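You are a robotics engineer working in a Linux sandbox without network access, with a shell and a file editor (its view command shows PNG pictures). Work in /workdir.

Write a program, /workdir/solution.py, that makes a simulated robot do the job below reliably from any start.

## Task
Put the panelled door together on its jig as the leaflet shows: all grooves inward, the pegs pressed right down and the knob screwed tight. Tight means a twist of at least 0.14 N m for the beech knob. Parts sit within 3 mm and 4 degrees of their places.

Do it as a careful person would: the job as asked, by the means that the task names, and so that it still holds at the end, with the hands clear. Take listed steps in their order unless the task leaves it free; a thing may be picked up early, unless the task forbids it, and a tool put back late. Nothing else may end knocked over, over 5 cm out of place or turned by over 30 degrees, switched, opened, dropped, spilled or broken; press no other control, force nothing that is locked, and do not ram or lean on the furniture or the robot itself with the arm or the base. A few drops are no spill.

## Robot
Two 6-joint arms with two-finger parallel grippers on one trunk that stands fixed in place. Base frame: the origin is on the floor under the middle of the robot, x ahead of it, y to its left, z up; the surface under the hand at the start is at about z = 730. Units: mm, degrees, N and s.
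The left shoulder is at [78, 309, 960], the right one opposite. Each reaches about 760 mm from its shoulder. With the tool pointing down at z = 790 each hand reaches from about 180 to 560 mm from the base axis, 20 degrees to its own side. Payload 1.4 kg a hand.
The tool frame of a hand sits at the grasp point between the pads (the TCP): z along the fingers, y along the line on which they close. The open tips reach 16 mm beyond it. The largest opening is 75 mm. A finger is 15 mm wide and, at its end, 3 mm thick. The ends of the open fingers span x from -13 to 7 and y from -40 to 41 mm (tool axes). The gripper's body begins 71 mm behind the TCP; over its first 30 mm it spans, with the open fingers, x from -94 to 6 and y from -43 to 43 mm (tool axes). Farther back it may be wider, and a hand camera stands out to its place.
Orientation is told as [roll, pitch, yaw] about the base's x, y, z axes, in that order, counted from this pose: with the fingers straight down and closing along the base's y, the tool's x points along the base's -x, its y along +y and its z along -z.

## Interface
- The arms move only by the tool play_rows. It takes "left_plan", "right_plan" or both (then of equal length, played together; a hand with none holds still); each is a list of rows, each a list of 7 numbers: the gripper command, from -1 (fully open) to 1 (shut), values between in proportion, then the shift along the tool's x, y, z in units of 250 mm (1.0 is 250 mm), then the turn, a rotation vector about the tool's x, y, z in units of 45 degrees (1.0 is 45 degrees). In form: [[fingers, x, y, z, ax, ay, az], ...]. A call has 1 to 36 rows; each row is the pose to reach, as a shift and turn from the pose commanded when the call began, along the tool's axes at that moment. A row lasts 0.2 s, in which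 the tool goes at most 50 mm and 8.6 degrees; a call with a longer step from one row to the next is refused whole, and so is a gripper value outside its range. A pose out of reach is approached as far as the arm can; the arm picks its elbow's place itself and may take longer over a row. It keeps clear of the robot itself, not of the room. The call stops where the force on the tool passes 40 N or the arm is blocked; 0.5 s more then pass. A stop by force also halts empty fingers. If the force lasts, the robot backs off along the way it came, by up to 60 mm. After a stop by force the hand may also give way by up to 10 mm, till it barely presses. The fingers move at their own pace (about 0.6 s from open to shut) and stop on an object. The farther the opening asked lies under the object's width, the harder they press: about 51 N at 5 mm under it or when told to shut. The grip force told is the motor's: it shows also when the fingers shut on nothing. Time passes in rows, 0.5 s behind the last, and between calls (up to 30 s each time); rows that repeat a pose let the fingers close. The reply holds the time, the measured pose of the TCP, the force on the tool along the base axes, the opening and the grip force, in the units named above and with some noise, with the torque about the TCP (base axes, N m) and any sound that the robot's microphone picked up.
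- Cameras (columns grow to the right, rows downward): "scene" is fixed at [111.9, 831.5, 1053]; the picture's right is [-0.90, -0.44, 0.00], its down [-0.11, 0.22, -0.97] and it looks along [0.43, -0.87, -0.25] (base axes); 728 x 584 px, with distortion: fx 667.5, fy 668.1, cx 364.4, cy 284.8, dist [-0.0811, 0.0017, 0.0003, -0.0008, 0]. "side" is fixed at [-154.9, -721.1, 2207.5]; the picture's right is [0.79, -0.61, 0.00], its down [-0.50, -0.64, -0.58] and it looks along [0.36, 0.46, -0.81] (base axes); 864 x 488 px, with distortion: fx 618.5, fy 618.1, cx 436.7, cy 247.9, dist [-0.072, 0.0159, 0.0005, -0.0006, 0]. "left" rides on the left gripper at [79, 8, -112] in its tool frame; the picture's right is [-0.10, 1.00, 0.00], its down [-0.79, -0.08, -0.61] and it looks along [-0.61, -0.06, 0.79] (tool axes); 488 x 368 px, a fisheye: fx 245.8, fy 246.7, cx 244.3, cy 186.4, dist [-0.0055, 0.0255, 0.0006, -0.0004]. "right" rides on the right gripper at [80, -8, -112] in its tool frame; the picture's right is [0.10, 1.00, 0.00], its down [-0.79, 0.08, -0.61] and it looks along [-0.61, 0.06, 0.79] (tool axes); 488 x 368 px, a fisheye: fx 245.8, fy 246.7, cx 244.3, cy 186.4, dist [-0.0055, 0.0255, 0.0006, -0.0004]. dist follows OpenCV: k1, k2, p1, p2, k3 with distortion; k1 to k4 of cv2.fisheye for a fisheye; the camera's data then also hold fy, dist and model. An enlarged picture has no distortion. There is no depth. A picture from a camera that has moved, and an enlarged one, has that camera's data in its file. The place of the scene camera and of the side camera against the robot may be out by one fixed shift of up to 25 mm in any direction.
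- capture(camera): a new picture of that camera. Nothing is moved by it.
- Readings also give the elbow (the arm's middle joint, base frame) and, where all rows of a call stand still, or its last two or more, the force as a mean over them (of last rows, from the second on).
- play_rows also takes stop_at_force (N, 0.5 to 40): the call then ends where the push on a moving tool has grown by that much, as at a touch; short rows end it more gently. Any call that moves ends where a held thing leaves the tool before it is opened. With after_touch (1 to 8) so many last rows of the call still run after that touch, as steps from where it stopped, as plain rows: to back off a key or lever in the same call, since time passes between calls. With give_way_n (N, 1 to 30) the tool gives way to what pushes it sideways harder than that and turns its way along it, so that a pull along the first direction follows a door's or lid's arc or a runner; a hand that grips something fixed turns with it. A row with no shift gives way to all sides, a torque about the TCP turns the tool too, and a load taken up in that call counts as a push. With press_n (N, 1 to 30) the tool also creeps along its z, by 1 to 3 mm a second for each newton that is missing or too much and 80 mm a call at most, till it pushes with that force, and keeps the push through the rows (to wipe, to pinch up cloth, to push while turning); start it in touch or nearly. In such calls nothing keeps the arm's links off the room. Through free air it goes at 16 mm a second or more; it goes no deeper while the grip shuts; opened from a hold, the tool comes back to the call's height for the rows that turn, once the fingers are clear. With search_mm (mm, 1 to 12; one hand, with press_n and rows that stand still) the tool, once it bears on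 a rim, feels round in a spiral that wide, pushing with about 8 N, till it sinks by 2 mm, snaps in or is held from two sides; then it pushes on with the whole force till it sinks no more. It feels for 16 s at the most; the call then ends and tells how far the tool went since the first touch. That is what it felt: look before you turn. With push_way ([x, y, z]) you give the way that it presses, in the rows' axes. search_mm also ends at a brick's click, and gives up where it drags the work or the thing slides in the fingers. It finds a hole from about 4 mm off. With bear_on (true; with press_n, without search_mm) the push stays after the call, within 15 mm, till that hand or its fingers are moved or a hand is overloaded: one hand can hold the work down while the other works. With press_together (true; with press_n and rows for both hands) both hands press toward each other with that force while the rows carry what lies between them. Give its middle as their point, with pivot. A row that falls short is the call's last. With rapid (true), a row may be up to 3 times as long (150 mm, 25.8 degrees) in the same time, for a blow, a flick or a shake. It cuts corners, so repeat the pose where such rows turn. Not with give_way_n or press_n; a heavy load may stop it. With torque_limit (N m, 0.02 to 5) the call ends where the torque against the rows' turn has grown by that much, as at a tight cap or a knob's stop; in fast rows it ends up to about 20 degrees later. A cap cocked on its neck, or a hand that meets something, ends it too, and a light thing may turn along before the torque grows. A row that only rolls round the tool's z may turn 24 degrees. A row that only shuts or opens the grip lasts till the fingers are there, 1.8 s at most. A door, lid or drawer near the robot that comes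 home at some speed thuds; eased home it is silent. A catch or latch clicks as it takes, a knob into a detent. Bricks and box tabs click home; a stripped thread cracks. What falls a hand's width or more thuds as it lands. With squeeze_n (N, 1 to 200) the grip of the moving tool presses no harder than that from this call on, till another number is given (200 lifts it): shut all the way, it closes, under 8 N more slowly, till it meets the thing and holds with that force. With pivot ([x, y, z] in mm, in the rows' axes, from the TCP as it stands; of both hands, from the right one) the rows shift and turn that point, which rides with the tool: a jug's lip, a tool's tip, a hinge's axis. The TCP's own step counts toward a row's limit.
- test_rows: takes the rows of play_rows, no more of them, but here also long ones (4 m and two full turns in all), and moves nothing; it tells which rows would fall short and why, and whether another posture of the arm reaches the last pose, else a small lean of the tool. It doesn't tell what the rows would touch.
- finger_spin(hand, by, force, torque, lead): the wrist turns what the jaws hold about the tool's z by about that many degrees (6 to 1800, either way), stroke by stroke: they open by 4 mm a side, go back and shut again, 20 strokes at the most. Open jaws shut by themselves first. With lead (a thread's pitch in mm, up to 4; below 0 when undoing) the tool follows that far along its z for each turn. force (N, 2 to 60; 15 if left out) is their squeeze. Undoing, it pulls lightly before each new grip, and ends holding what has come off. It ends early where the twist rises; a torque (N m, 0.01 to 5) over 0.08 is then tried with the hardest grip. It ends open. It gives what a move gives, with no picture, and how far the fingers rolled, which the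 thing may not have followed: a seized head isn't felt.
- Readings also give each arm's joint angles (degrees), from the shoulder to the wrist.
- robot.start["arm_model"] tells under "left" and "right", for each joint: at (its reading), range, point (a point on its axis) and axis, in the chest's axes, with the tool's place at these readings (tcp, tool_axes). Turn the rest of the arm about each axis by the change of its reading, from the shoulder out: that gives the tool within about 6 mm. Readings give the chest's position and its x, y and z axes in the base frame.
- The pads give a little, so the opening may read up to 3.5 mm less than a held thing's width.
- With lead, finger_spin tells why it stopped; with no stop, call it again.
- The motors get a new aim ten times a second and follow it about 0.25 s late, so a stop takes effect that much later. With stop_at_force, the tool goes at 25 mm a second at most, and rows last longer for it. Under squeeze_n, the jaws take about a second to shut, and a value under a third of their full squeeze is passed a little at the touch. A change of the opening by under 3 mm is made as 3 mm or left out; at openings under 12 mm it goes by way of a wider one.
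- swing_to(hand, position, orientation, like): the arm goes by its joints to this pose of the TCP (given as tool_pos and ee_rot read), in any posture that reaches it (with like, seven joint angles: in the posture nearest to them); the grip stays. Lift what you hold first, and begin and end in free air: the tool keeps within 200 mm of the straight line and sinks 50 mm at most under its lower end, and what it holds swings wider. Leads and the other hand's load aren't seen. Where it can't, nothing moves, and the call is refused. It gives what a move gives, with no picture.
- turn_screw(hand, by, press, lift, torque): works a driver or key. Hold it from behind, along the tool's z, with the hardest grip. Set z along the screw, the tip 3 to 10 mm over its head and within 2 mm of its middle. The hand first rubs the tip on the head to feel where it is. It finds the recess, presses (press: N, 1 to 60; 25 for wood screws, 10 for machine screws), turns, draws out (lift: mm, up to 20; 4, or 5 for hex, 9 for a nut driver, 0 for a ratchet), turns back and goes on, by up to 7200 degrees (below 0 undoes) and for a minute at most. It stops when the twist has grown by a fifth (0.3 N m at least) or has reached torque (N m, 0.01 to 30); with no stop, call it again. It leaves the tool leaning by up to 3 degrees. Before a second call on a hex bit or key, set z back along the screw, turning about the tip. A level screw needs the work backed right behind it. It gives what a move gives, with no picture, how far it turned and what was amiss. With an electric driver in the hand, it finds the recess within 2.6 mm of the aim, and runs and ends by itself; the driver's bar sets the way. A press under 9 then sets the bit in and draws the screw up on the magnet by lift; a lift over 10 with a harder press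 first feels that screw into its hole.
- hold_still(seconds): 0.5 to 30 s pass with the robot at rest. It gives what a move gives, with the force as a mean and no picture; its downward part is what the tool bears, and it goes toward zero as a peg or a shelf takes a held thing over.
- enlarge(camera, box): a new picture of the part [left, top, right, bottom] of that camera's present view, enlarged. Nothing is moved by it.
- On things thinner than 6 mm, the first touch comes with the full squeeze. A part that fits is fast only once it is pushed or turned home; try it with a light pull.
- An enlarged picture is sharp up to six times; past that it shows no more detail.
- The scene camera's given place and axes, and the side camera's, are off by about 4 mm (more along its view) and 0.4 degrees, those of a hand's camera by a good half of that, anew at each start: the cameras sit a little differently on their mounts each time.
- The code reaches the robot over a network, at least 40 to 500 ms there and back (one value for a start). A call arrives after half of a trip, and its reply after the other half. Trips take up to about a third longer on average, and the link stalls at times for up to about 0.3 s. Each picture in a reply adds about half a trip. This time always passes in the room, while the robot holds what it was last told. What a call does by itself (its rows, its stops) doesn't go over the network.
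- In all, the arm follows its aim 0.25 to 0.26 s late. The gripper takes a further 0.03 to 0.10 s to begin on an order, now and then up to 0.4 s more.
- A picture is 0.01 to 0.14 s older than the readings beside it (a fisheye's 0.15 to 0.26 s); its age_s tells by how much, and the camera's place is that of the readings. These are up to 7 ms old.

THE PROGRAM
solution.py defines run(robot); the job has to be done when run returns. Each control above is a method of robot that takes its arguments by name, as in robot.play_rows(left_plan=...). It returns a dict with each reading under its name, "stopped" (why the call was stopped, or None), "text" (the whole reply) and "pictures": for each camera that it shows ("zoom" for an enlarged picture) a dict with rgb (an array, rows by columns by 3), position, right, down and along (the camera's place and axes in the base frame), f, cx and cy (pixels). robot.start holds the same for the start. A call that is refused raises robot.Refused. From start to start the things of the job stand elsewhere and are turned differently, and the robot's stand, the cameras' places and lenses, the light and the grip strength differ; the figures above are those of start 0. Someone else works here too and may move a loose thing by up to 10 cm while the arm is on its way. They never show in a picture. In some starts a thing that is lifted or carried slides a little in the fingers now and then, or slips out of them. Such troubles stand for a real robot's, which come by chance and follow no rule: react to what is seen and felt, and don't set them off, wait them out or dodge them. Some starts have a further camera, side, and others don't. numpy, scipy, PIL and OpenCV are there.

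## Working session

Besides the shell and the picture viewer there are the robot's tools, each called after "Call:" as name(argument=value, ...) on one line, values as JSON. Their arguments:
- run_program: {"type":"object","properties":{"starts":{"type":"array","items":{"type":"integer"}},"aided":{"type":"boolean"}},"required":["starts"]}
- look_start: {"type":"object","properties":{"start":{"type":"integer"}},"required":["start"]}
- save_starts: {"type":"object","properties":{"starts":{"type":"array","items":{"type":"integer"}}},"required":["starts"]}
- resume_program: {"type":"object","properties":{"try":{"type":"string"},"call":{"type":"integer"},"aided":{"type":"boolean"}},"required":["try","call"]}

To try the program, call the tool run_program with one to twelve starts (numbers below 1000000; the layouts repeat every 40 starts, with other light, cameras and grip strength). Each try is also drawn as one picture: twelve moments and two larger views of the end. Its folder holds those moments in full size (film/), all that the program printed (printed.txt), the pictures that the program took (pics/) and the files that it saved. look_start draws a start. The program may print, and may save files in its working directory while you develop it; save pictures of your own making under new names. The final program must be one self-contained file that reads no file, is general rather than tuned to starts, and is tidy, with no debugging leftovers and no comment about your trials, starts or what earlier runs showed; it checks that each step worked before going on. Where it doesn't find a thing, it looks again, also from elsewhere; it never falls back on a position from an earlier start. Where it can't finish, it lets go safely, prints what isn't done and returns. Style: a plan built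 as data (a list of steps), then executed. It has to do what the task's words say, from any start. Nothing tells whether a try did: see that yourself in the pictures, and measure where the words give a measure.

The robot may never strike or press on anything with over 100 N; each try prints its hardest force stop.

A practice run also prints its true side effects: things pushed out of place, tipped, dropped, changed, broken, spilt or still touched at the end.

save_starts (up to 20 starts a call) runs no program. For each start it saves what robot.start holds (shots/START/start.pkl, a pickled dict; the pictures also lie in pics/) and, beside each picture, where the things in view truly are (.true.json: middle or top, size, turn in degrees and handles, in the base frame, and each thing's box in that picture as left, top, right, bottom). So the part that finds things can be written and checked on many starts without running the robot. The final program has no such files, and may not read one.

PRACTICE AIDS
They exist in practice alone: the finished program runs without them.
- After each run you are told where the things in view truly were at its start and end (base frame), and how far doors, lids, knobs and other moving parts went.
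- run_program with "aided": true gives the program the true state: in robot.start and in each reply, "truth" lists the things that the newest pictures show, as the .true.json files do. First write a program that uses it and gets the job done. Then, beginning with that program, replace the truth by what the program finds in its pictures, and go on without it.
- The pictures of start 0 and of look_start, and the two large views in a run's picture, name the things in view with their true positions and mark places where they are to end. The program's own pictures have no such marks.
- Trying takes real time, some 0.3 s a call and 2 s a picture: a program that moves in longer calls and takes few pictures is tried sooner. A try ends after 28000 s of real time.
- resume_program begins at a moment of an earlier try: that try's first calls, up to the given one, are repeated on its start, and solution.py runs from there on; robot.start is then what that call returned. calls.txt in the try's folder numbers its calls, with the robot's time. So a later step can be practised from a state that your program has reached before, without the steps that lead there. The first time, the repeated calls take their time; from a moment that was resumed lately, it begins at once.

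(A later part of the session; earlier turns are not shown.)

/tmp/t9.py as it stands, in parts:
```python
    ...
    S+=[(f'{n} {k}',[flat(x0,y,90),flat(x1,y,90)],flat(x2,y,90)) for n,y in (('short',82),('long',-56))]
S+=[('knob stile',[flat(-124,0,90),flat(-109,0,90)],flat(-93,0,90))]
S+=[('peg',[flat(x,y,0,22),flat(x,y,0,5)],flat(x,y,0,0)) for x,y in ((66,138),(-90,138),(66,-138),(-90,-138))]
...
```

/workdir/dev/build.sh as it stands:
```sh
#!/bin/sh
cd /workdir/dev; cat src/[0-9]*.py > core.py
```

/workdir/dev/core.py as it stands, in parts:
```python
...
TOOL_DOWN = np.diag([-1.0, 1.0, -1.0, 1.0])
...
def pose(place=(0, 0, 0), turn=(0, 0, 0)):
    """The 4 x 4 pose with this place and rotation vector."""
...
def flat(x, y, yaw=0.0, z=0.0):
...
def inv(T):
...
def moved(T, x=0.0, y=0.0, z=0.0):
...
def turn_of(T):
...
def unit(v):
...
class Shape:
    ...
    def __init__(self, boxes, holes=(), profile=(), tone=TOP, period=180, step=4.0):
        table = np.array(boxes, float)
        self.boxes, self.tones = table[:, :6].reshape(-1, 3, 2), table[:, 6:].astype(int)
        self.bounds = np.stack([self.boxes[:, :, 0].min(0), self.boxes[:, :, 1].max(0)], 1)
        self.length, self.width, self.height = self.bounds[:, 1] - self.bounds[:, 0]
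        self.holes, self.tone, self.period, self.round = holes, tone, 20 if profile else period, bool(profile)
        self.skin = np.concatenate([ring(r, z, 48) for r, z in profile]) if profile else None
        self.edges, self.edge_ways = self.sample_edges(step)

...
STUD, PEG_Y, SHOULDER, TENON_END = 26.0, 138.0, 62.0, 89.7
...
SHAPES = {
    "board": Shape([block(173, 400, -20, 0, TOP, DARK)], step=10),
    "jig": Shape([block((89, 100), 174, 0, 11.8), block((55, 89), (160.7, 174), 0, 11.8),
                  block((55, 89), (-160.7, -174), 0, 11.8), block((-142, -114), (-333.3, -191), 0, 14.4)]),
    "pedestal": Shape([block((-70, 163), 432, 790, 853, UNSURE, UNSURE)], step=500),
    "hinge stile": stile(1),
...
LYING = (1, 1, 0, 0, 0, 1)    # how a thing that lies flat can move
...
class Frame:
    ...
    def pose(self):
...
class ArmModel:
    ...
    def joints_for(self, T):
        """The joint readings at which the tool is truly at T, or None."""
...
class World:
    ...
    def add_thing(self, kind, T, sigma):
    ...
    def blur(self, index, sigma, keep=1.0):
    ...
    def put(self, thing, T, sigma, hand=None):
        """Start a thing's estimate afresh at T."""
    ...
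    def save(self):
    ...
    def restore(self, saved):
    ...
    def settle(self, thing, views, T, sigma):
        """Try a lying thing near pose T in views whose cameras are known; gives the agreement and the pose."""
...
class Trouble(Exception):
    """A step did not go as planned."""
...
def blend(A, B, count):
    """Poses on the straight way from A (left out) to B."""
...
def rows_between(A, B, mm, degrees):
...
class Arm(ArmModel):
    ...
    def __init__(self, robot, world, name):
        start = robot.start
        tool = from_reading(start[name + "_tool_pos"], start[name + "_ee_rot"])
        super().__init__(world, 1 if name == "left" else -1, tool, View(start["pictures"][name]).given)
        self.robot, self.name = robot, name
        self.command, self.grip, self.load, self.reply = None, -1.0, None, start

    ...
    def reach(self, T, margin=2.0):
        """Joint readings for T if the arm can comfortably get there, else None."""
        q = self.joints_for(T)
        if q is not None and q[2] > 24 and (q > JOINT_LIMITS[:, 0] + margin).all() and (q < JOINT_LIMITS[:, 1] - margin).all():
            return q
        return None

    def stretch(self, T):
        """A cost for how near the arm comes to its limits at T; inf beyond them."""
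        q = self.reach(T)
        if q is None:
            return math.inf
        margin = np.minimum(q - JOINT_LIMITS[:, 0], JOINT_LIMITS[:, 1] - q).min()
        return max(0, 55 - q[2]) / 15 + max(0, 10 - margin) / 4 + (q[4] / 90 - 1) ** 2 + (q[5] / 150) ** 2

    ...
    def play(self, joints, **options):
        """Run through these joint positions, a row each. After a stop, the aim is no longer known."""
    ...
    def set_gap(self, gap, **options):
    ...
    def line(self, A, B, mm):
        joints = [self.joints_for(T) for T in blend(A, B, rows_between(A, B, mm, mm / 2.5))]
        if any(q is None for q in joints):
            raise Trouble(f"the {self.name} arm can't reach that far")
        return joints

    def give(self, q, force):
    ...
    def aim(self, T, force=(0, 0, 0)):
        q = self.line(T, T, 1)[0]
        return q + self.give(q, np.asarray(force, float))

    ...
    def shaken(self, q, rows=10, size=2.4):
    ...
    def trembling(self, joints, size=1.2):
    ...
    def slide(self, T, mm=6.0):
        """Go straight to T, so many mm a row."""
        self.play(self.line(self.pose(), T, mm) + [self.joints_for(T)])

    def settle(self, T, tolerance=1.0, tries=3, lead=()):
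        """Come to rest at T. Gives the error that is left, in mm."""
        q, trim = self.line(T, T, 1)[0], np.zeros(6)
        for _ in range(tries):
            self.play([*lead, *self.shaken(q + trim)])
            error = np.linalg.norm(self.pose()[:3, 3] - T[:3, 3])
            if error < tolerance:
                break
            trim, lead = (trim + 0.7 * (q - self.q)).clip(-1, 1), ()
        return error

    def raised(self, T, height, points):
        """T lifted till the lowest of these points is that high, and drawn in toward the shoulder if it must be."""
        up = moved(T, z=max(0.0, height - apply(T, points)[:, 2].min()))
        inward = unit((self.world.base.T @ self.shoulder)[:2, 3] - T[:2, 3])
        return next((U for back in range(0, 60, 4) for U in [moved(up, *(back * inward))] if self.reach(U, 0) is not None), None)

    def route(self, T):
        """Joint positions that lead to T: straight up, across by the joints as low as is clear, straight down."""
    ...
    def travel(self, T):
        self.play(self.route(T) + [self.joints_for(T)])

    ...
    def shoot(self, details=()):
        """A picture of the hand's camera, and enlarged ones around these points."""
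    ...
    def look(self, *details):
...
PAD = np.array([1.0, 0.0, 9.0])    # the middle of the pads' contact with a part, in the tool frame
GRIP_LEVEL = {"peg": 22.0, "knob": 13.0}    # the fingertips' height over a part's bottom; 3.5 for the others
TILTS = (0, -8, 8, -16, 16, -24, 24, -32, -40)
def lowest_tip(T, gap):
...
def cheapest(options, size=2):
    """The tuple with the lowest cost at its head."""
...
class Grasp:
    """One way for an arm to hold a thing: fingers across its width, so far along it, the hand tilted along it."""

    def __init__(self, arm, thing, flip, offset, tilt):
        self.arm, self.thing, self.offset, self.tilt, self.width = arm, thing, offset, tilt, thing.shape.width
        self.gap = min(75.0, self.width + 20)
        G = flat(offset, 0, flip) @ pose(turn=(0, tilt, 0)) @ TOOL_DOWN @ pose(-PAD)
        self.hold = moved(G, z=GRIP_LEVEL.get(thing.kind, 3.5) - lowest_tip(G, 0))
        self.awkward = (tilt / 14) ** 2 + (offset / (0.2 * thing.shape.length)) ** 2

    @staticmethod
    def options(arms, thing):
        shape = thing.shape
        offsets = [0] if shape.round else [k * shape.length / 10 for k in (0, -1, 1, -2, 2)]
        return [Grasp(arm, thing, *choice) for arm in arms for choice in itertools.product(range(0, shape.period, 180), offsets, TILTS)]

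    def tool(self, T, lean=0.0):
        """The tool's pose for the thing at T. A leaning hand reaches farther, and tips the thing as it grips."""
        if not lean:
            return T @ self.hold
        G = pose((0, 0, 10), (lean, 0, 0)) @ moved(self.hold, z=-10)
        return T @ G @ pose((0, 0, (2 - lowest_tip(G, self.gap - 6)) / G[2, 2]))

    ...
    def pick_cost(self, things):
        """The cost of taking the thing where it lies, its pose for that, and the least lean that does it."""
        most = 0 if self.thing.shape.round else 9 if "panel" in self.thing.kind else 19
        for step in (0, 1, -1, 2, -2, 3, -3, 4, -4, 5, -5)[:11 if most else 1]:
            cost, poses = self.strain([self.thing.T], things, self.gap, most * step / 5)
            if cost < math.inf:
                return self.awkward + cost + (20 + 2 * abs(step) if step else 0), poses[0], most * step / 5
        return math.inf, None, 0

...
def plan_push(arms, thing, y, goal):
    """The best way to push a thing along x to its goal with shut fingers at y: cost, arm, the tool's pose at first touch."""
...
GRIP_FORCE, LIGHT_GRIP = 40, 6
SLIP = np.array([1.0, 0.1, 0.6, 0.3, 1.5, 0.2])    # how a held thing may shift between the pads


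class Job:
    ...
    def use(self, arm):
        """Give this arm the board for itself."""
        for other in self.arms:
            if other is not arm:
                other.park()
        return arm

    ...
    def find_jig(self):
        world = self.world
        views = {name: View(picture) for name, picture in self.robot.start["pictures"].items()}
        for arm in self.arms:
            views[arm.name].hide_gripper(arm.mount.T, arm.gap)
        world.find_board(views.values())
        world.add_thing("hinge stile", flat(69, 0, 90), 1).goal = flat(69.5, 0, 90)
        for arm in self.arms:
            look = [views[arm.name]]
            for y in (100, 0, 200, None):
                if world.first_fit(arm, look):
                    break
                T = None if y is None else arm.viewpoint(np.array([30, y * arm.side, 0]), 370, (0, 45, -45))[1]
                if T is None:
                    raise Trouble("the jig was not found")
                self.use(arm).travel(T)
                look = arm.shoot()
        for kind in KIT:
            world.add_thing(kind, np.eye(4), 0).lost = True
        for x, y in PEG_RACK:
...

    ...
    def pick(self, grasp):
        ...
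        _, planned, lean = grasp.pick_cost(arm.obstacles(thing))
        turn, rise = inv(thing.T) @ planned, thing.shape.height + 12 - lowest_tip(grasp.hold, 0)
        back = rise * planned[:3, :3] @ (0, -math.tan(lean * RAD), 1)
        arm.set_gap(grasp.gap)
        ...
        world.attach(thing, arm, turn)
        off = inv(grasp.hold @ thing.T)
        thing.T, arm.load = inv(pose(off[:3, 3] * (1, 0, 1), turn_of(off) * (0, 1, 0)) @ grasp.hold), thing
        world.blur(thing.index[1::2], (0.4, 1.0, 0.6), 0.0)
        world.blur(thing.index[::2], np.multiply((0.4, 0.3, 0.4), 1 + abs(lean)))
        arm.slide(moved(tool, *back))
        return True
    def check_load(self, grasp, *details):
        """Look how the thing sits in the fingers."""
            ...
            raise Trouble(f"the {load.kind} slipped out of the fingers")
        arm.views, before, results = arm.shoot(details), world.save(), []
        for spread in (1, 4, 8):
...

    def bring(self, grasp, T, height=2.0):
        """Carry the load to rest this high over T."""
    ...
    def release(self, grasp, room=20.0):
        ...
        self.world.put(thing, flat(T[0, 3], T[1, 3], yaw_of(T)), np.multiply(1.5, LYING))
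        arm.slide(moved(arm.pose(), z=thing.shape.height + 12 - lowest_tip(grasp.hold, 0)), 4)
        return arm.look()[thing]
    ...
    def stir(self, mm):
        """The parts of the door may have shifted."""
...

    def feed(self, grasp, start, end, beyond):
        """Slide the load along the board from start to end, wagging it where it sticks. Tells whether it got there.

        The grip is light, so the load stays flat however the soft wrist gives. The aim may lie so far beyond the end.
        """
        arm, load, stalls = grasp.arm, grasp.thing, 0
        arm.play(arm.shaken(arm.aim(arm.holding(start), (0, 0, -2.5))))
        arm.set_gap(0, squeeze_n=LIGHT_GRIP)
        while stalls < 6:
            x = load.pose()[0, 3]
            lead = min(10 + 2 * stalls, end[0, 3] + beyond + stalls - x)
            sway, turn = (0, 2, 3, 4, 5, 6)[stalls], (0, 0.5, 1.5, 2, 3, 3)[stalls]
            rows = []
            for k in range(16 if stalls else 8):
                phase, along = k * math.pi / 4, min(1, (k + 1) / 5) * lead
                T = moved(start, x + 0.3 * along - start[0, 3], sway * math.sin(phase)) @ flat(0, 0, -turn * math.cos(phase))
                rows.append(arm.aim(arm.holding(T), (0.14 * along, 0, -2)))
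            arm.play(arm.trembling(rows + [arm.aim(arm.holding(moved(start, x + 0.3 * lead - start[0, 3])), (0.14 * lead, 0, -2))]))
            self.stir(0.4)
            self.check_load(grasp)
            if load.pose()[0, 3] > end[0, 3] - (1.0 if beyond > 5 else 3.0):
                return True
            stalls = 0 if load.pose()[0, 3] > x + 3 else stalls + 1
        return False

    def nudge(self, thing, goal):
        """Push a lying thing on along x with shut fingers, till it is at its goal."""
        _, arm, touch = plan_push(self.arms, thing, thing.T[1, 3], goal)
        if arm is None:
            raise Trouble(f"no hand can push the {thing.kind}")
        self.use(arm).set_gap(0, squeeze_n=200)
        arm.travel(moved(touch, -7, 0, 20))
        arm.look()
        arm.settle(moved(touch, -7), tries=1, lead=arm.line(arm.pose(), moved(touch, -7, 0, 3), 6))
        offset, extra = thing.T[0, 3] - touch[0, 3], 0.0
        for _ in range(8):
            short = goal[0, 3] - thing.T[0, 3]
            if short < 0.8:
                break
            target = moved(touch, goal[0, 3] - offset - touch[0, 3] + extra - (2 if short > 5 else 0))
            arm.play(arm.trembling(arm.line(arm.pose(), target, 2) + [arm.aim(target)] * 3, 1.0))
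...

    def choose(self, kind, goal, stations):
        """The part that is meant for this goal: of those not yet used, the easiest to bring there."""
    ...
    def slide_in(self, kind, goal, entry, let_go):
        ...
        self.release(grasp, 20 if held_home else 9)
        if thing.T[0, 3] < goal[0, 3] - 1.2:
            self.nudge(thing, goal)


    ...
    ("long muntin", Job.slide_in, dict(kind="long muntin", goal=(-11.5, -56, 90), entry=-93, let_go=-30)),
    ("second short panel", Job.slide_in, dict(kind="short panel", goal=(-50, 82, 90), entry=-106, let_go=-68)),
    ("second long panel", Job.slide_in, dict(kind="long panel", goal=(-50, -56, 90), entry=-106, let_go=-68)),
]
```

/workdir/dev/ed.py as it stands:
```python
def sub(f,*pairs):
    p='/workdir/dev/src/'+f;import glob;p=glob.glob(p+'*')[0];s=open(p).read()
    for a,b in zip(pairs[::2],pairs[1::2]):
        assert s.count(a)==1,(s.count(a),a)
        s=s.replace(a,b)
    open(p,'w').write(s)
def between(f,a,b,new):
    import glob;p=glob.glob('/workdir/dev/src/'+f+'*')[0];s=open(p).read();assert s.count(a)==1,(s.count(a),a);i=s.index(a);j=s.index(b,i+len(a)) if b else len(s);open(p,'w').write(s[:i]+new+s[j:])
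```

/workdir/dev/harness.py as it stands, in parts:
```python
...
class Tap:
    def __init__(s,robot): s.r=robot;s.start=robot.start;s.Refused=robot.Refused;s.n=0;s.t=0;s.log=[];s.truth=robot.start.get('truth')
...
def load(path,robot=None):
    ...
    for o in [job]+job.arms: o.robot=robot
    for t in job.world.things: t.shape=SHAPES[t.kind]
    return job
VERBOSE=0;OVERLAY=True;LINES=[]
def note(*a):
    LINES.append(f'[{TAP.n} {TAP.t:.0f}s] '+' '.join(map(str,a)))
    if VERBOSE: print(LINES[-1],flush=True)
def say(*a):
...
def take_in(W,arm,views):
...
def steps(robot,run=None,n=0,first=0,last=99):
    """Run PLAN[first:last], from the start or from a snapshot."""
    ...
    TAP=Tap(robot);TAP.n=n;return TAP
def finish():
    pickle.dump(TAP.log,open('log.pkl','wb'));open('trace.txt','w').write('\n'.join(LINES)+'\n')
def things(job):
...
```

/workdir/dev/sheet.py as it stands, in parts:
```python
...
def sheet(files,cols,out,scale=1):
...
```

View /tmp/s.png

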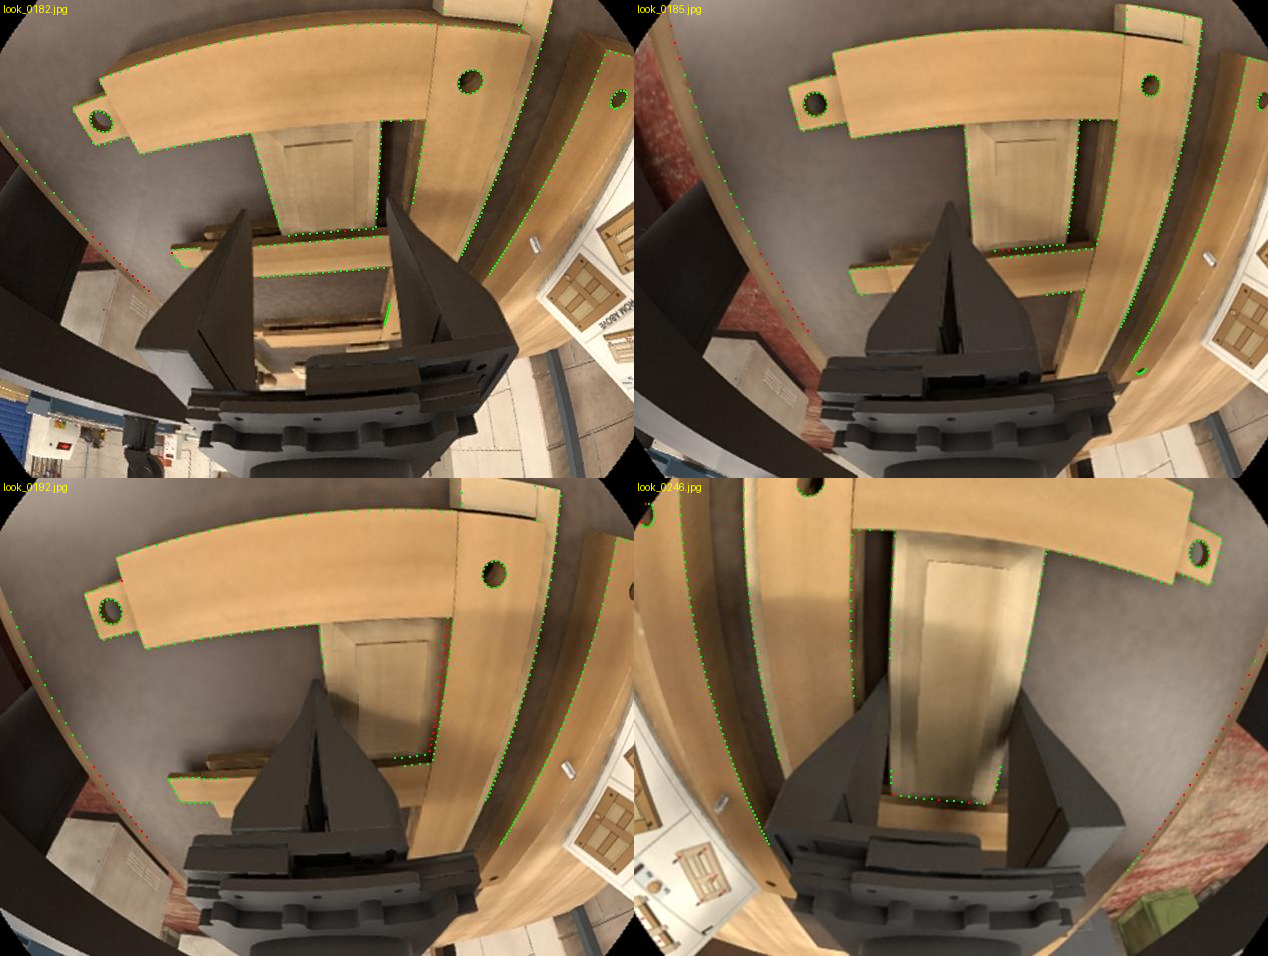

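```bash
cd /workdir/dev; cat > /tmp/e.py <<'EOF'
import sys;sys.path.insert(0,'/workdir/dev')
from ed import *
sub('5','q[2] > 24 and','q[2] > 31 and','''        joints = [self.joints_for(T) for T in blend(A, B, rows_between(A, B, mm, mm / 2.5))]
        if any(q is None for q in joints):
            raise Trouble(f"the {self.name} arm can't reach that far")
        return joints
''','''        return [self.nearest(T) for T in blend(A, B, rows_between(A, B, mm, mm / 2.5))]

    def inward(self, T):
        return unit((self.world.base.T @ self.shoulder)[:2, 3] - T[:2, 3])

    def nearest(self, T):
        """Joint readings for T, drawn in a little if the arm would be stretched straight there."""
        for back in range(12):
            q = self.joints_for(moved(T, *(back * self.inward(T))))
            if q is not None and q[2] > 19:
                return q
        raise Trouble(f"the {self.name} arm can't reach that far")
''','q = self.line(T, T, 1)[0]\n','q = self.nearest(T)\n','q, trim = self.line(T, T, 1)[0], np','q, trim = self.nearest(T), np',
'self.play(self.line(self.pose(), T, mm) + [self.joints_for(T)])','self.play(self.line(self.pose(), T, mm) + [self.nearest(T)])',
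'self.play(self.route(T) + [self.joints_for(T)])','self.play(self.route(T) + [self.nearest(T)])',
'''        inward = unit((self.world.base.T @ self.shoulder)[:2, 3] - T[:2, 3])
''','','moved(up, *(back * inward))','moved(up, *(back * self.inward(T)))')
between('7','    def feed(self','    def choose(','''    def feed(self, grasp, start, end, beyond):
        """Slide the load along the board from start to end, wagging it where it sticks. Tells whether it got there.

        The grip is light, so the load stays flat however the soft wrist gives. The aim may lie so far beyond the end.
        """
        arm, load, hold = grasp.arm, grasp.thing, inv(grasp.thing.T)
        arm.play(arm.shaken(arm.aim(start @ hold, (0, 0, -2.5))))
        arm.set_gap(0, squeeze_n=LIGHT_GRIP)
        stalls, trim, origin = 0, 0.0, (start @ hold)[0, 3]

        def aim(x, lead, y=0.0, yaw=0.0):
            return arm.aim(moved(start, x + 0.5 * lead, y + trim) @ flat(0, 0, yaw) @ hold, (0.1 * lead, 0, -2))

        while stalls < len(WAGS):
            (lead, sway, turn), was, x = WAGS[stalls], load.pose()[0, 3], arm.pose()[0, 3] - origin
            lead = min(lead + 12 * (x > 15 and not stalls), end[0, 3] + beyond + 2 * stalls - was)
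            phases = np.arange(16 if stalls else 6 + lead // 3) * math.pi / 4
            rows = [aim(x, lead * min(1, (k + 1) / (3 + lead / 4)), sway * math.sin(a), -turn * math.cos(a)) for k, a in enumerate(phases)]
            arm.play(arm.trembling(rows + [aim(x, lead)]))
            self.stir(0.4)
            self.check_load(grasp)
            if load.pose()[0, 3] > end[0, 3] - (1.0 if beyond > 5 else 4.0):
                return True
            stalls = 0 if load.pose()[0, 3] > was + 3 else stalls + 1
            trim = np.clip(trim + 0.6 * (start[1, 3] - load.pose()[1, 3]), -3, 3)
        return False

    def nudge(self, thing, goal):
        """Push a lying thing on along x with shut fingers; the push ends short of the goal rather than beyond it."""
        _, arm, touch = plan_push(self.arms, thing, thing.T[1, 3], goal)
        if arm is None:
            raise Trouble(f"no hand can push the {thing.kind}")
        touch, behind = moved(touch, -thing.T[0, 3]), moved(touch, -7)
        self.use(arm).set_gap(0, squeeze_n=200)
        arm.travel(moved(behind, z=22))
        arm.look()
        arm.settle(behind, tries=1, lead=arm.line(arm.pose(), moved(behind, z=3), 6))
        tip = inv(touch) @ (*touch[:2, 3], 10, 1)
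        x, aim = thing.T[0, 3], goal[0, 3] - 2
        for _ in range(6):
            arm.play(arm.trembling(arm.line(arm.pose(), moved(touch, aim), 2.5) + [arm.aim(moved(touch, aim))] * 3, 1.0))
            x = max(x, (arm.pose() @ tip)[0] - touch[0, 3])
            if x > goal[0, 3] - 0.6:
                break
            aim += min(0.8 * (goal[0, 3] - x), 3)
        self.world.put(thing, moved(thing.T, x - thing.T[0, 3]), np.multiply(1.5, LYING))
        self.stir(0.3)
        back = moved(arm.pose(), -6)
        arm.play(arm.line(arm.pose(), back, 2) + arm.line(back, moved(back, -4, 0, 24), 6))
        arm.look()

''')
sub('7','''        if thing.T[0, 3] < goal[0, 3] - 1.2:
            self.nudge(thing, goal)
''','''        thing.fixed = True
        for _ in range(4):
            if thing.T[0, 3] < goal[0, 3] - 1.3:
                self.nudge(thing, goal)
''','''SLIP =''','''# Ever stronger efforts to slide a part that sticks: how far the aim leads it, and by how many mm and degrees it is wagged.
WAGS = [(10, 0, 0), (12, 2, 0.5), (14, 3, 1.5), (16, 4, 2), (18, 5, 3), (22, 6, 3)]
SLIP =''','''world.add_thing("hinge stile", flat(69, 0, 90), 1).goal = flat(69.5, 0, 90)''','''hinge = world.add_thing("hinge stile", flat(69, 0, 90), 1)
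        hinge.goal, hinge.fixed = hinge.T, True''')
EOF
python3 /tmp/e.py; ./build.sh; cat > ../solution.py <<'EOF'
import sys;sys.path.insert(0,'/workdir/dev')
from harness import *
def run(robot): steps(robot,'017_start8',194,4)
EOF
```

```text
(no output)
```

Call:
resume_program(try="017_start8", call=194)

```text
start 8: the program ran to its end; ended at 1011 s after 311 calls; force stops 0; side effects: none; picture: runs/018_start8/film.png
truly, at the start (base frame, mm): knob stile middle [582.0, 55.0, 766.0], turned -90.0 degrees; end rail middle [497.0, 277.0, 760.0], turned -90.0 degrees; end rail middle [497.0, 417.0, 760.0], turned -90.0 degrees; middle rail middle [497.0, 347.0, 760.0], turned -90.0 degrees; long muntin middle [359.0, 345.0, 760.0], turned -90.0 degrees; short muntin middle [297.0, 325.0, 760.0], turned -90.0 degrees; long panel middle [563.0, -230.0, 759.0], turned -90.0 degrees; short panel middle [387.0, -177.0, 759.0], turned -90.0 degrees; long panel middle [476.0, -230.0, 759.0], turned -90.0 degrees; short panel middle [387.0, -294.0, 759.0], turned -90.0 degrees; walnut peg middle [307.0, -150.0, 769.0], turned -90.0 degrees; walnut peg middle [307.0, -188.0, 769.0], turned -90.0 degrees; walnut peg middle [307.0, -226.0, 769.0], turned -90.0 degrees; walnut peg middle [307.0, -264.0, 769.0], turned -90.0 degrees; beech knob middle [307.0, -317.0, 765.0], turned -90.0 degrees; door jig board middle [435.0, 55.0, 747.0], turned -90.0 degrees
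truly, at the end (base frame, mm): knob stile middle [582.0, 55.0, 766.0], turned -90.0 degrees; end rail middle [423.0, -85.0, 760.0], turned -90.0 degrees; end rail middle [424.0, 195.0, 760.0], turned 90.0 degrees; middle rail middle [423.0, 82.0, 760.0], turned -91.0 degrees; long muntin middle [423.0, -1.0, 760.0], turned 91.0 degrees; short muntin middle [423.0, 137.0, 760.0], turned 90.0 degrees; long panel middle [384.0, 0.0, 759.0], turned 89.0 degrees; short panel middle [462.0, 137.0, 759.0], turned -90.0 degrees; long panel middle [461.0, -1.0, 759.0], turned -90.0 degrees; short panel middle [383.0, 138.0, 759.0], turned -90.0 degrees; walnut peg middle [307.0, -150.0, 769.0], turned -90.0 degrees; walnut peg middle [307.0, -188.0, 769.0], turned -90.0 degrees; walnut peg middle [307.0, -226.0, 769.0], turned -90.0 degrees; walnut peg middle [307.0, -264.0, 769.0], turned -90.0 degrees; beech knob middle [307.0, -317.0, 765.0], turned -90.0 degrees; door jig board middle [435.0, 55.0, 747.0], turned -90.0 degrees
[266 543s] 4 first long panel (from 194) (24.7 -56.1 0.0|0.0 0.0 91.0)
[323 650s] 5 short muntin (from 266) (-12.7 81.3 0.0|0.0 0.0 -89.5)
[382 772s] 6 long muntin (from 323) (-12.6 -57.0 0.0|0.0 0.0 -89.8)
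[441 887s] 7 second short panel (from 382) (-52.4 82.6 0.0|0.0 0.0 90.6)
[505 1011s] 8 second long panel (from 441) (-51.7 -54.6 0.0|0.0 0.0 89.1)
[505 1011s] SNAP
```

```bash
cd /workdir; awk -F'[[ ]' '$2>=266 && $2<=382' runs/018_start8/trace.txt | cut -c1-150 | sed 's/corr \[[^]]*\]//'
```

```text
[266 543s]  look l (-16.7 -54.8 38.0|0.7 0.3 -90.0)  lp:22/1.00/1.0 F(24.7 -56.1 0.0|0.0 0.0 91.0) [ 0.4 -0.3 -0.5] 0.0
[266 543s] 4 first long panel (from 194) (24.7 -56.1 0.0|0.0 0.0 91.0)
[266 543s] > pick short muntin left off0 tilt0
[270 555s]  look l (-140.6 271.2 47.6|-0.3 0.7 89.3)  sm:75/1.00/1.0 F(-138.3 270.4 0.0|0.0 0.0 90.0) [-0.1  0.3  0.3] 49.3
[273 562s] < pick True
[274 562s]  look l (-140.5 271.8 45.1|-0.1 0.7 90.1)  sm:38/0.74/0.0 L(-140.6 269.6 25.2|-0.1 0.7 90.2) [ 0.4 -0.2 -1.2] 29.0
[274 562s]  look l (-139.9 270.9 45.9|-0.1 0.5 89.5)  sm:42/0.50/0.0 L(-140.7 266.0 23.3|5.2 -0.9 89.3) [ 0.4 -0.2 -1.2] 29.0
[274 562s]  look l (-139.8 270.9 45.9|-0.1 0.5 89.5)  sm:46/0.65/0.0 L(-140.2 259.0 16.0|-11.2 -0.9 88.6) [ 0.4 -0.2 -1.2] 29.0
[277 573s]  look l (-91.6 78.5 33.1|-0.4 -0.5 -89.8)  sm:32/0.91/0.9 L(-91.5 80.8 13.2|-0.2 -0.6 -89.7) [0.5 0.5 0.4] 29.0
[279 576s]  look l (-94.1 78.0 20.9|-0.4 0.2 -90.2)  sm:33/0.94/1.0 L(-94.3 80.4 1.0|-0.0 0.1 -90.1) [-1.1 -0.6 -0.1] 29.0
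[279 576s] > feed short muntin left off0 tilt0
[283 583s]  look l (-87.7 79.0 19.9|-0.6 -0.3 -90.3)  sm:31/0.97/1.0 L(-87.7 81.2 -0.0|-0.0 -0.4 -90.1) [-0.4 -0.4  2.8] 29.7
[285 586s]  look l (-82.9 79.9 19.9|-0.7 -0.2 -90.3)  sm:29/1.00/1.0 L(-83.0 82.0 -0.0|0.0 -0.3 -90.1) [-0.3  0.4  0.2] 29.7
[287 589s]  look l (-76.3 78.8 19.8|-0.9 -0.4 -90.3)  sm:27/0.96/0.9 L(-76.3 80.8 0.0|-0.0 -0.4 -90.1) [ 0.6 -1.2  0.9] 29.7
[289 593s]  look l (-58.7 78.5 20.0|-1.1 -1.5 -90.3)  sm:23/1.00/1.0 L(-58.3 80.6 0.5|0.2 -1.4 -90.2) [-0.6 -0.4  0.9] 29.7
[291 597s]  look l (-39.3 78.5 19.8|-1.3 -1.6 -90.2)  sm:22/1.00/1.0 L(-38.9 80.5 0.5|0.2 -1.5 -90.1) [-1.1  0.3  1.5] 29.7
[293 600s]  look l (-32.9 80.0 19.6|-1.0 -0.4 -90.2)  sm:14/1.00/1.0 L(-32.9 82.1 0.5|0.4 -0.3 -90.1) [-1.8  0.8 -0.4] 29.7
[293 600s] < feed True
[293 600s] > release short muntin left off0 tilt0
[297 605s]  look l (-36.1 82.0 41.4|-0.5 0.5 -90.2)  sm:39/1.00/1.0 F(-33.5 80.6 0.0|0.0 0.0 -89.9) [ 0.  -0.7 -0.1] 38.8
[297 605s] > nudge short muntin
[300 609s]  look l (-60.6 79.6 43.1|0.0 0.4 -90.0)  sm:52/0.94/0.9 F(-33.4 81.4 0.0|0.0 0.0 -89.9) [ 0.3 -0.1 -0.5] 0.0
[305 620s]  look l (-41.7 80.8 40.3|0.0 0.2 -90.3)  sm:21/0.86/0.8 F(-13.4 81.4 0.0|0.0 0.0 -89.3) [ 0.7 -0.1 -0.5] 0.0
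[305 620s] > nudge short muntin
[308 623s]  look l (-42.3 81.1 43.0|0.1 0.4 -90.2)  sm:22/0.91/0.9 F(-13.4 81.4 0.0|0.0 0.0 -89.4) [-0.4  0.   1. ] 0.0
[313 633s]  look l (-42.9 81.4 39.1|0.5 0.6 -90.1)  sm:22/0.91/0.9 F(-12.8 81.3 0.0|0.0 0.0 -89.5) [ 0.5  0.3 -0.3] 0.0
[313 633s] > nudge short muntin
[316 637s]  look l (-43.2 80.9 39.5|0.4 0.7 -90.2)  sm:23/0.91/0.9 F(-12.9 81.3 0.0|0.0 0.0 -89.5) [ 0.5  0.3 -1.1] 0.0
[323 650s]  look l (-42.4 81.5 40.0|0.2 0.2 -90.4)  sm:23/1.00/1.0 F(-12.7 81.3 0.0|0.0 0.0 -89.5) [ 1.3 -0.2 -0.7] 0.0
[323 650s] 5 short muntin (from 266) (-12.7 81.3 0.0|0.0 0.0 -89.5)
[323 650s] > pick long muntin left off0 tilt0
[327 662s]  look l (-76.0 290.7 48.4|-0.3 0.5 89.2)  lm:104/0.99/0.9 F(-76.1 290.5 0.0|0.0 0.0 89.9) [ 0.4 -1.8  0. ] 49.3
[330 669s] < pick True
[331 669s]  look l (-80.5 290.6 42.0|-0.2 1.1 90.0)  lm:47/0.87/0.8 L(-80.9 289.0 22.8|-0.2 1.2 89.8) [-0.5  0.4 -1.1] 29.4
[334 680s]  look l (-91.1 -59.3 34.4|-0.5 -0.3 -89.5)  lm:59/0.93/0.8 L(-91.0 -57.6 15.1|-0.3 -0.4 -89.5) [0.3 1.1 0.2] 29.4
[336 683s]  look l (-95.1 -57.8 19.7|-0.2 0.2 -90.1)  lm:51/1.00/1.0 L(-95.3 -56.1 0.4|0.2 0.1 -90.2) [ 0.2 -0.4  0.7] 29.4
[336 683s] > feed long muntin left off0 tilt0
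[340 690s]  look l (-92.7 -58.4 19.4|-0.4 0.0 -90.2)  lm:50/1.00/1.0 L(-92.8 -56.8 0.1|0.2 -0.1 -90.1) [-0.6  0.9  1.7] 29.7
[342 694s]  look l (-84.2 -58.3 19.4|-0.6 -0.9 -89.7)  lm:48/0.98/1.0 L(-84.1 -56.7 0.2|0.1 -1.0 -89.6) [0.1 0.1 0.2] 29.7
[344 697s]  look l (-76.5 -58.6 19.1|-0.9 -0.5 -90.0)  lm:44/1.00/1.0 L(-76.5 -57.1 0.0|0.3 -0.6 -89.9) [ 0.2 -0.6  2.3] 29.7
[346 701s]  look l (-59.7 -56.7 19.2|-0.9 -1.3 -89.8)  lm:37/1.00/1.0 L(-59.4 -55.1 0.2|0.4 -1.3 -89.6) [-1.5  0.7 -0.7] 29.7
[348 705s]  look l (-42.5 -57.9 19.2|-0.8 -1.3 -89.9)  lm:38/1.00/1.0 L(-42.2 -56.2 0.3|0.6 -1.3 -89.7) [-1.1 -1.   2.9] 29.7
[350 708s]  look l (-32.2 -57.9 18.9|-1.0 -0.7 -90.0)  lm:38/0.97/0.9 L(-32.1 -56.3 0.2|0.6 -0.6 -89.8) [-1.9  0.3  0.7] 29.7
[350 708s] < feed True
[350 708s] > release long muntin left off0 tilt0
[354 713s]  look l (-36.5 -53.7 35.5|-0.0 0.3 -90.0)  lm:65/0.95/0.9 F(-32.8 -57.0 0.0|0.0 0.0 -89.8) [ 0.5  0.6 -0.8] 38.8
[354 713s] > nudge long muntin
[358 729s]  look r (-58.1 -57.9 46.2|-0.0 0.0 89.3)  lm:64/0.97/1.0 F(-32.5 -57.0 0.0|0.0 0.0 -89.7) [-0.7 -0.3 -0.7] 0.0
[363 741s]  look r (-40.6 -56.7 37.9|-0.4 0.6 90.1)  hs:80/0.72/0.4 lm:26/0.92/0.9 F(-13.2 -57.0 0.0|0.0 0.0 -89.5) [ 0.4  0.3 -0
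[363 741s] > nudge long muntin
[366 744s]  look r (-40.6 -56.8 38.6|-0.4 0.6 90.1)  hs:80/0.71/0.3 lm:26/1.00/1.0 F(-13.3 -57.0 0.0|0.0 0.0 -89.4) [ 0.7 -0.1  0
[372 756s]  look r (-39.9 -55.9 36.4|-0.4 0.3 90.1)  hs:80/0.72/0.4 lm:26/0.92/0.9 F(-13.0 -57.0 0.0|0.0 0.0 -89.7) [ 0.5  0.7 -1
[372 756s] > nudge long muntin
[375 759s]  look r (-40.0 -55.9 40.6|-0.1 0.2 90.2)  hs:80/0.72/0.4 lm:27/0.96/1.0 F(-13.2 -57.0 0.0|0.0 0.0 -89.5) [ 0.5  0.2 -0
[382 772s]  look r (-39.3 -58.1 35.6|-0.3 0.5 90.1)  hs:80/0.75/0.4 lm:25/1.00/1.0 F(-12.6 -57.0 0.0|0.0 0.0 -89.8) [ 0.1  0.4 -1
[382 772s] 6 long muntin (from 323) (-12.6 -57.0 0.0|0.0 0.0 -89.8)
[382 772s] > pick short panel right off0 tilt-16
```

```bash
cd /workdir; ls runs/018_start8/film | tail -4; python3 dev/sheet.py /tmp/s.png 2 1.0 runs/018_start8/look_0274.jpg runs/018_start8/look_0505.jpg
```

```text
08_523s.png
09_686s.png
10_847s.png
11_1011s.png
```

View /tmp/s.png

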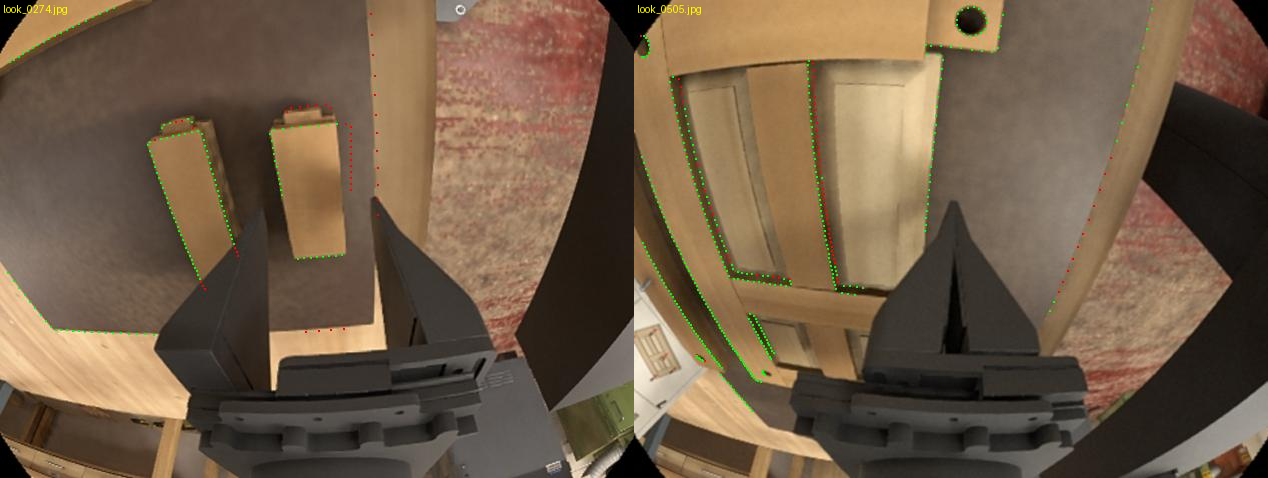

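```bash
cd /workdir; grep -n -E "^(7[5-9]|8[0-3]|26[89]|27[0-6]) " runs/018_start8/calls.txt; python3 - <<'EOF'
import json,glob,os,numpy as np
from PIL import Image
fs=sorted(glob.glob('runs/018_start8/pics/*.json'),key=lambda f:int(os.path.basename(f).split('_')[0]))
fs=[f for f in fs if 'true' not in f];prev=None
for f in fs:
    p=json.load(open(f));im=np.array(Image.open(f[:-5]+'.png')).astype(float)
    d=np.abs(im-prev).mean() if prev is not None and prev.shape==im.shape else -1
    if d<3 or p.get('age_s',0)>0.3: print(os.path.basename(f),p.get('age_s'),round(d,2),p['position'])
    prev=im
print(list(p))
EOF
```

```text
75:75 193.1 s play_rows
76:76 194.6 s play_rows
77:77 196.4 s play_rows
78:78 196.4 s capture
79:79 202.9 s play_rows
80:80 202.9 s capture
81:81 205.9 s play_rows
82:82 206.0 s capture
83:83 209.0 s play_rows
268:268 552.6 s play_rows
269:269 554.8 s play_rows
270:270 554.8 s capture
271:271 558.8 s play_rows
272:272 560.4 s play_rows
273:273 562.1 s play_rows
274:274 562.2 s capture
275:275 570.6 s play_rows
276:276 573.2 s play_rows
235_right.json 0.222 -1 [476.9, -313.0, 909.4]
303_left.json 0.164 2.41 [420.6, 70.2, 905.6]
['position', 'right', 'down', 'along', 'f', 'cx', 'cy', 'fy', 'dist', 'model', 'age_s']
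```

```bash
cd /workdir; ls runs/018_start8/pics | grep png | sort -n | sed -n '60,200p' | tr '\n' ' ' | cut -c1-600; python3 - <<'EOF'
import pickle
L=pickle.load(open('runs/018_start8/log.pkl','rb'))
for n,k,kw,r in L:
    if 270<=n<=275: print(n,k,{a:b for a,b in kw.items() if 'plan' not in a},r.get('time'),r.get('left_finger_gap'),r.get('left_tool_pos'),r['text'][:100] if k=='capture' else '')
EOF
```

```text
442_right.png 447_right.png 449_right.png 451_right.png 455_right.png 460_left.png 466_left.png 470_left.png 475_left.png 478_left.png 484_left.png 487_left.png 492_left.png 497_right.png 503_right.png 506_right.png 508_right.png 512_right.png 514_right.png 517_right.png 519_right.png 521_right.png 525_right.png 528_right.png 533_right.png 536_right.png 541_right.png 544_right.png 550_right.png 553_right.png 559_right.png 
270 capture {'camera': 'left'} None None None taken
271 play_rows {} 558.8 49.3 [296.5, 330.8, 769.5] 
272 play_rows {'squeeze_n': 40} 560.4 29.0 [297.2, 331.1, 770.2] 
273 play_rows {} 562.1 29.0 [293.3, 329.7, 795.0] 
274 capture {'camera': 'left'} None None None taken
275 play_rows {} 570.6 29.0 [340.6, 136.7, 807.3] 
```

```bash
cd /workdir; python3 - <<'EOF'
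import json,glob,os,numpy as np
fs=sorted(glob.glob('runs/018_start8/pics/*.json'),key=lambda f:int(os.path.basename(f).split('_')[0]))
fs=[f for f in fs if 'true' not in f];out=[]
for f in fs:
    p=json.load(open(f))
    if p['position'][0]<310 and p['position'][1]>200: print(os.path.basename(f),p['age_s'],p['position']);out.append(f[:-5]+'.png')
os.system('python3 dev/sheet.py /tmp/s.png 3 0.8 '+' '.join(out[:3]))
EOF
```

```text
313_left.json 0.171 [283.1, 247.6, 906.7]
317_left.json 0.159 [284.0, 247.3, 904.1]
```

View /tmp/s.png

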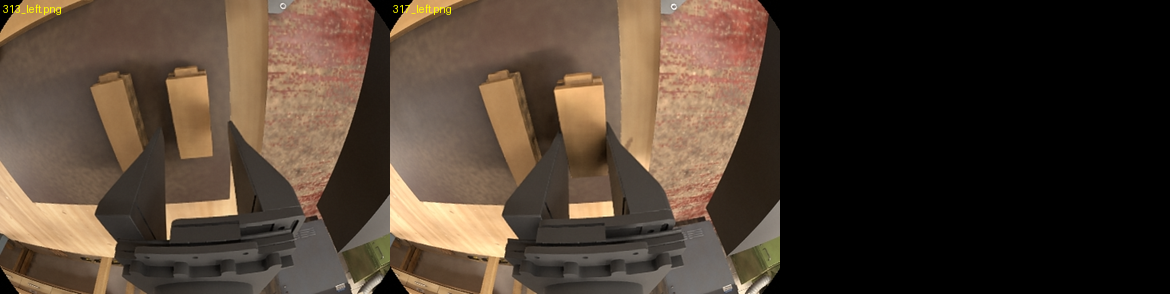

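```bash
cd /workdir/dev; cat > /tmp/e.py <<'EOF'
import sys;sys.path.insert(0,'/workdir/dev')
from ed import *
between('6','GRIP_LEVEL =','TILTS','''# Things that are held by a round part: its diameter, and the fingertips' height over the thing's bottom.
ROUND_GRIPS = {"peg": (10, 22), "knob": (30, 13), "knob stile": (6, 21.5)}
''')
between('6','    def __init__(self, arm, thing, flip','    def tool(','''    def __init__(self, arm, thing, flip, offset, tilt):
        self.arm, self.thing, self.offset, self.tilt, self.round = arm, thing, offset, tilt, thing.kind in ROUND_GRIPS
        self.width, self.level = ROUND_GRIPS.get(thing.kind, (thing.shape.width, 3.5))
        self.gap, self.rise = min(75.0, self.width + 20), thing.shape.height + 12 - self.level
        G = flat(offset, 0, flip) @ pose(turn=(0, tilt, 0)) @ TOOL_DOWN @ pose(-PAD)
        self.hold = moved(G, z=self.level - lowest_tip(G, 0))
        self.awkward = (tilt / 14) ** 2 + (0 if self.round else (offset / (0.2 * thing.shape.length)) ** 2)
        self.slip = np.array((0.5, 0.5, 0.5, 1.5, 1.5, 1.5) if self.round else (1.0, 0.1, 0.6, 0.3, 1.5, 0.2))

    @staticmethod
    def options(arms, thing):
        shape = thing.shape
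        flips, offsets = range(0, shape.period, 180), [k * shape.length / 10 for k in (0, -1, 1, -2, 2)]
        if thing.kind in ROUND_GRIPS:
            flips, offsets = range(0, shape.period, 15), [0 if shape.round else STUD]
        return [Grasp(arm, thing, *choice) for arm in arms for choice in itertools.product(flips, offsets, TILTS)]

''')
sub('6','most = 0 if self.thing.shape.round else','most = 0 if self.round else')
sub('2','20 if profile else period','15 if profile else period')
sub('5','self.command, self.grip, self.load, self.reply = None, -1.0, None, start','self.command, self.grip, self.load, self.reply, self.views = None, -1.0, None, start, []\n        self.idle, self.play_of_tip = False, 1.0',
'(q[5] / 150) ** 2','(q[5] / 150) ** 2 + self.idle')
sub('7','''        for other in self.arms:
            if other is not arm:
''','''        for other in self.arms:
            other.idle = other is not arm
            if other.idle:
''','turn, rise = inv(thing.T) @ planned, thing.shape.height + 12 - lowest_tip(grasp.hold, 0)\n        back = rise *','turn, back = inv(thing.T) @ planned, grasp.rise *',
'''        off = inv(grasp.hold @ thing.T)
        thing.T, arm.load = inv(pose(off[:3, 3] * (1, 0, 1), turn_of(off) * (0, 1, 0)) @ grasp.hold), thing
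        world.blur(thing.index[1::2], (0.4, 1.0, 0.6), 0.0)
        world.blur(thing.index[::2], np.multiply((0.4, 0.3, 0.4), 1 + abs(lean)))
''','''        off, across = inv(grasp.hold @ thing.T), grasp.hold[:3, 1]    # the pads centre the thing and square it
        off = pose(off[:3, 3] - across * (off[:3, 3] @ across), across * (turn_of(off) @ across))
        thing.T, arm.load = inv(off @ grasp.hold), thing
        world.blur(thing.index, np.multiply((0.4, 0.4, 0.3, 0.6, 0.6, 0.5), 1 + abs(lean) / 3))
''','z=thing.shape.height + 12 - lowest_tip(grasp.hold, 0)','z=grasp.rise',
'SLIP = np.array([1.0, 0.1, 0.6, 0.3, 1.5, 0.2])    # how a held thing may shift between the pads\n','',
'        arm.set_gap(0, squeeze_n=LIGHT_GRIP)','        if not grasp.round:\n            arm.set_gap(0, squeeze_n=LIGHT_GRIP)',
'touch, behind = moved(touch, -thing.T[0, 3]), moved(touch, -7)','touch, behind = moved(touch, arm.play_of_tip - thing.T[0, 3]), moved(touch, -6)',
'''z=24), 6))
        arm.look()''' if 0 else '''moved(back, -4, 0, 24), 6))
        arm.look()''','''moved(back, -4, 0, 24), 6))
        arm.look()
        arm.play_of_tip = np.clip(arm.play_of_tip + 0.7 * (x - thing.T[0, 3]), -1, 3)''',
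'x, aim = thing.T[0, 3], goal[0, 3] - 2','x, aim = thing.T[0, 3] - 3, goal[0, 3] - 1.5',
'moved(thing.T, x - thing.T[0, 3]), np','moved(thing.T, max(0, x - thing.T[0, 3])), np')
between('7','        arm.views, before, results =','    def bring(','''        arm.views = arm.shoot(details)
        before, results = world.save(), []
        for spread in (1, 4, 8):
            world.blur(load.index, grasp.slip * spread)
            fit = world.take_in(arm, arm.views)[load]
            if fit.share > 0.8 and fit.worst > 0.5:
                return
            results.append((spread / 50 - fit.share, world.save()))
            world.restore(before)
        world.restore(cheapest(results)[1])

''')
sub('8','''let_go=-68)),
]''','''let_go=-68)),
    ("knob stile", Job.slide_in, dict(kind="knob stile", goal=(-92.5, 0, 90), entry=-124, let_go=-92.5)),
]''')
EOF
python3 /tmp/e.py; ./build.sh; python3 - <<'EOF'
s=open('/workdir/dev/harness.py').read()
s=s.replace("    for t in job.world.things: t.shape=SHAPES[t.kind]\n","    for t in job.world.things: t.shape=SHAPES[t.kind]\n    class R: start=pickle.load(open('/workdir/shots/0/start.pkl','rb'))\n    fresh=Job(R)\n    for o,f in zip([job,job.world]+job.arms+job.world.things,[fresh,fresh.world]+fresh.arms+[fresh.world.jig]*30):\n        for k,v in vars(f).items(): vars(o).setdefault(k,v)\n")
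s=s.replace("def finish():\n","T0=time.time()\ndef finish():\n    print('real %.0f s'%(time.time()-T0))\n")
open('/workdir/dev/harness.py','w').write(s)
EOF
cat > ../solution.py <<'EOF'
import sys;sys.path.insert(0,'/workdir/dev')
from harness import *
def run(robot): steps(robot,'018_start8',505,9)
EOF
cd ..; sed -i "s/\[flat(-124,0,90),flat(-109,0,90)\]/[flat(-124,0,90),flat(-93,0,90)]/" /tmp/t9.py;  OMP_NUM_THREADS=1 python3 /tmp/t9.py 485,-45 485,5 335,105 435,55| grep "stile\|=="
```

```text
== 485 -45
knob stile   2.5s  [16.7 r yaw30 off26 tilt-40 lean0] via [-150.    0.]90 [0.0 r yaw45 off26 tilt0 lean0]
== 485 5
knob stile   2.5s  [16.5 l yaw-30 off26 tilt-40 lean0] via [-150.    0.]90 [0.0 l yaw-45 off26 tilt0 lean0]
== 335 105
knob stile   1.1s  [0.7 l yaw-15 off26 tilt-8 lean0]
== 435 55
knob stile   0.9s  [6.2 l yaw-30 off26 tilt-24 lean0]
```

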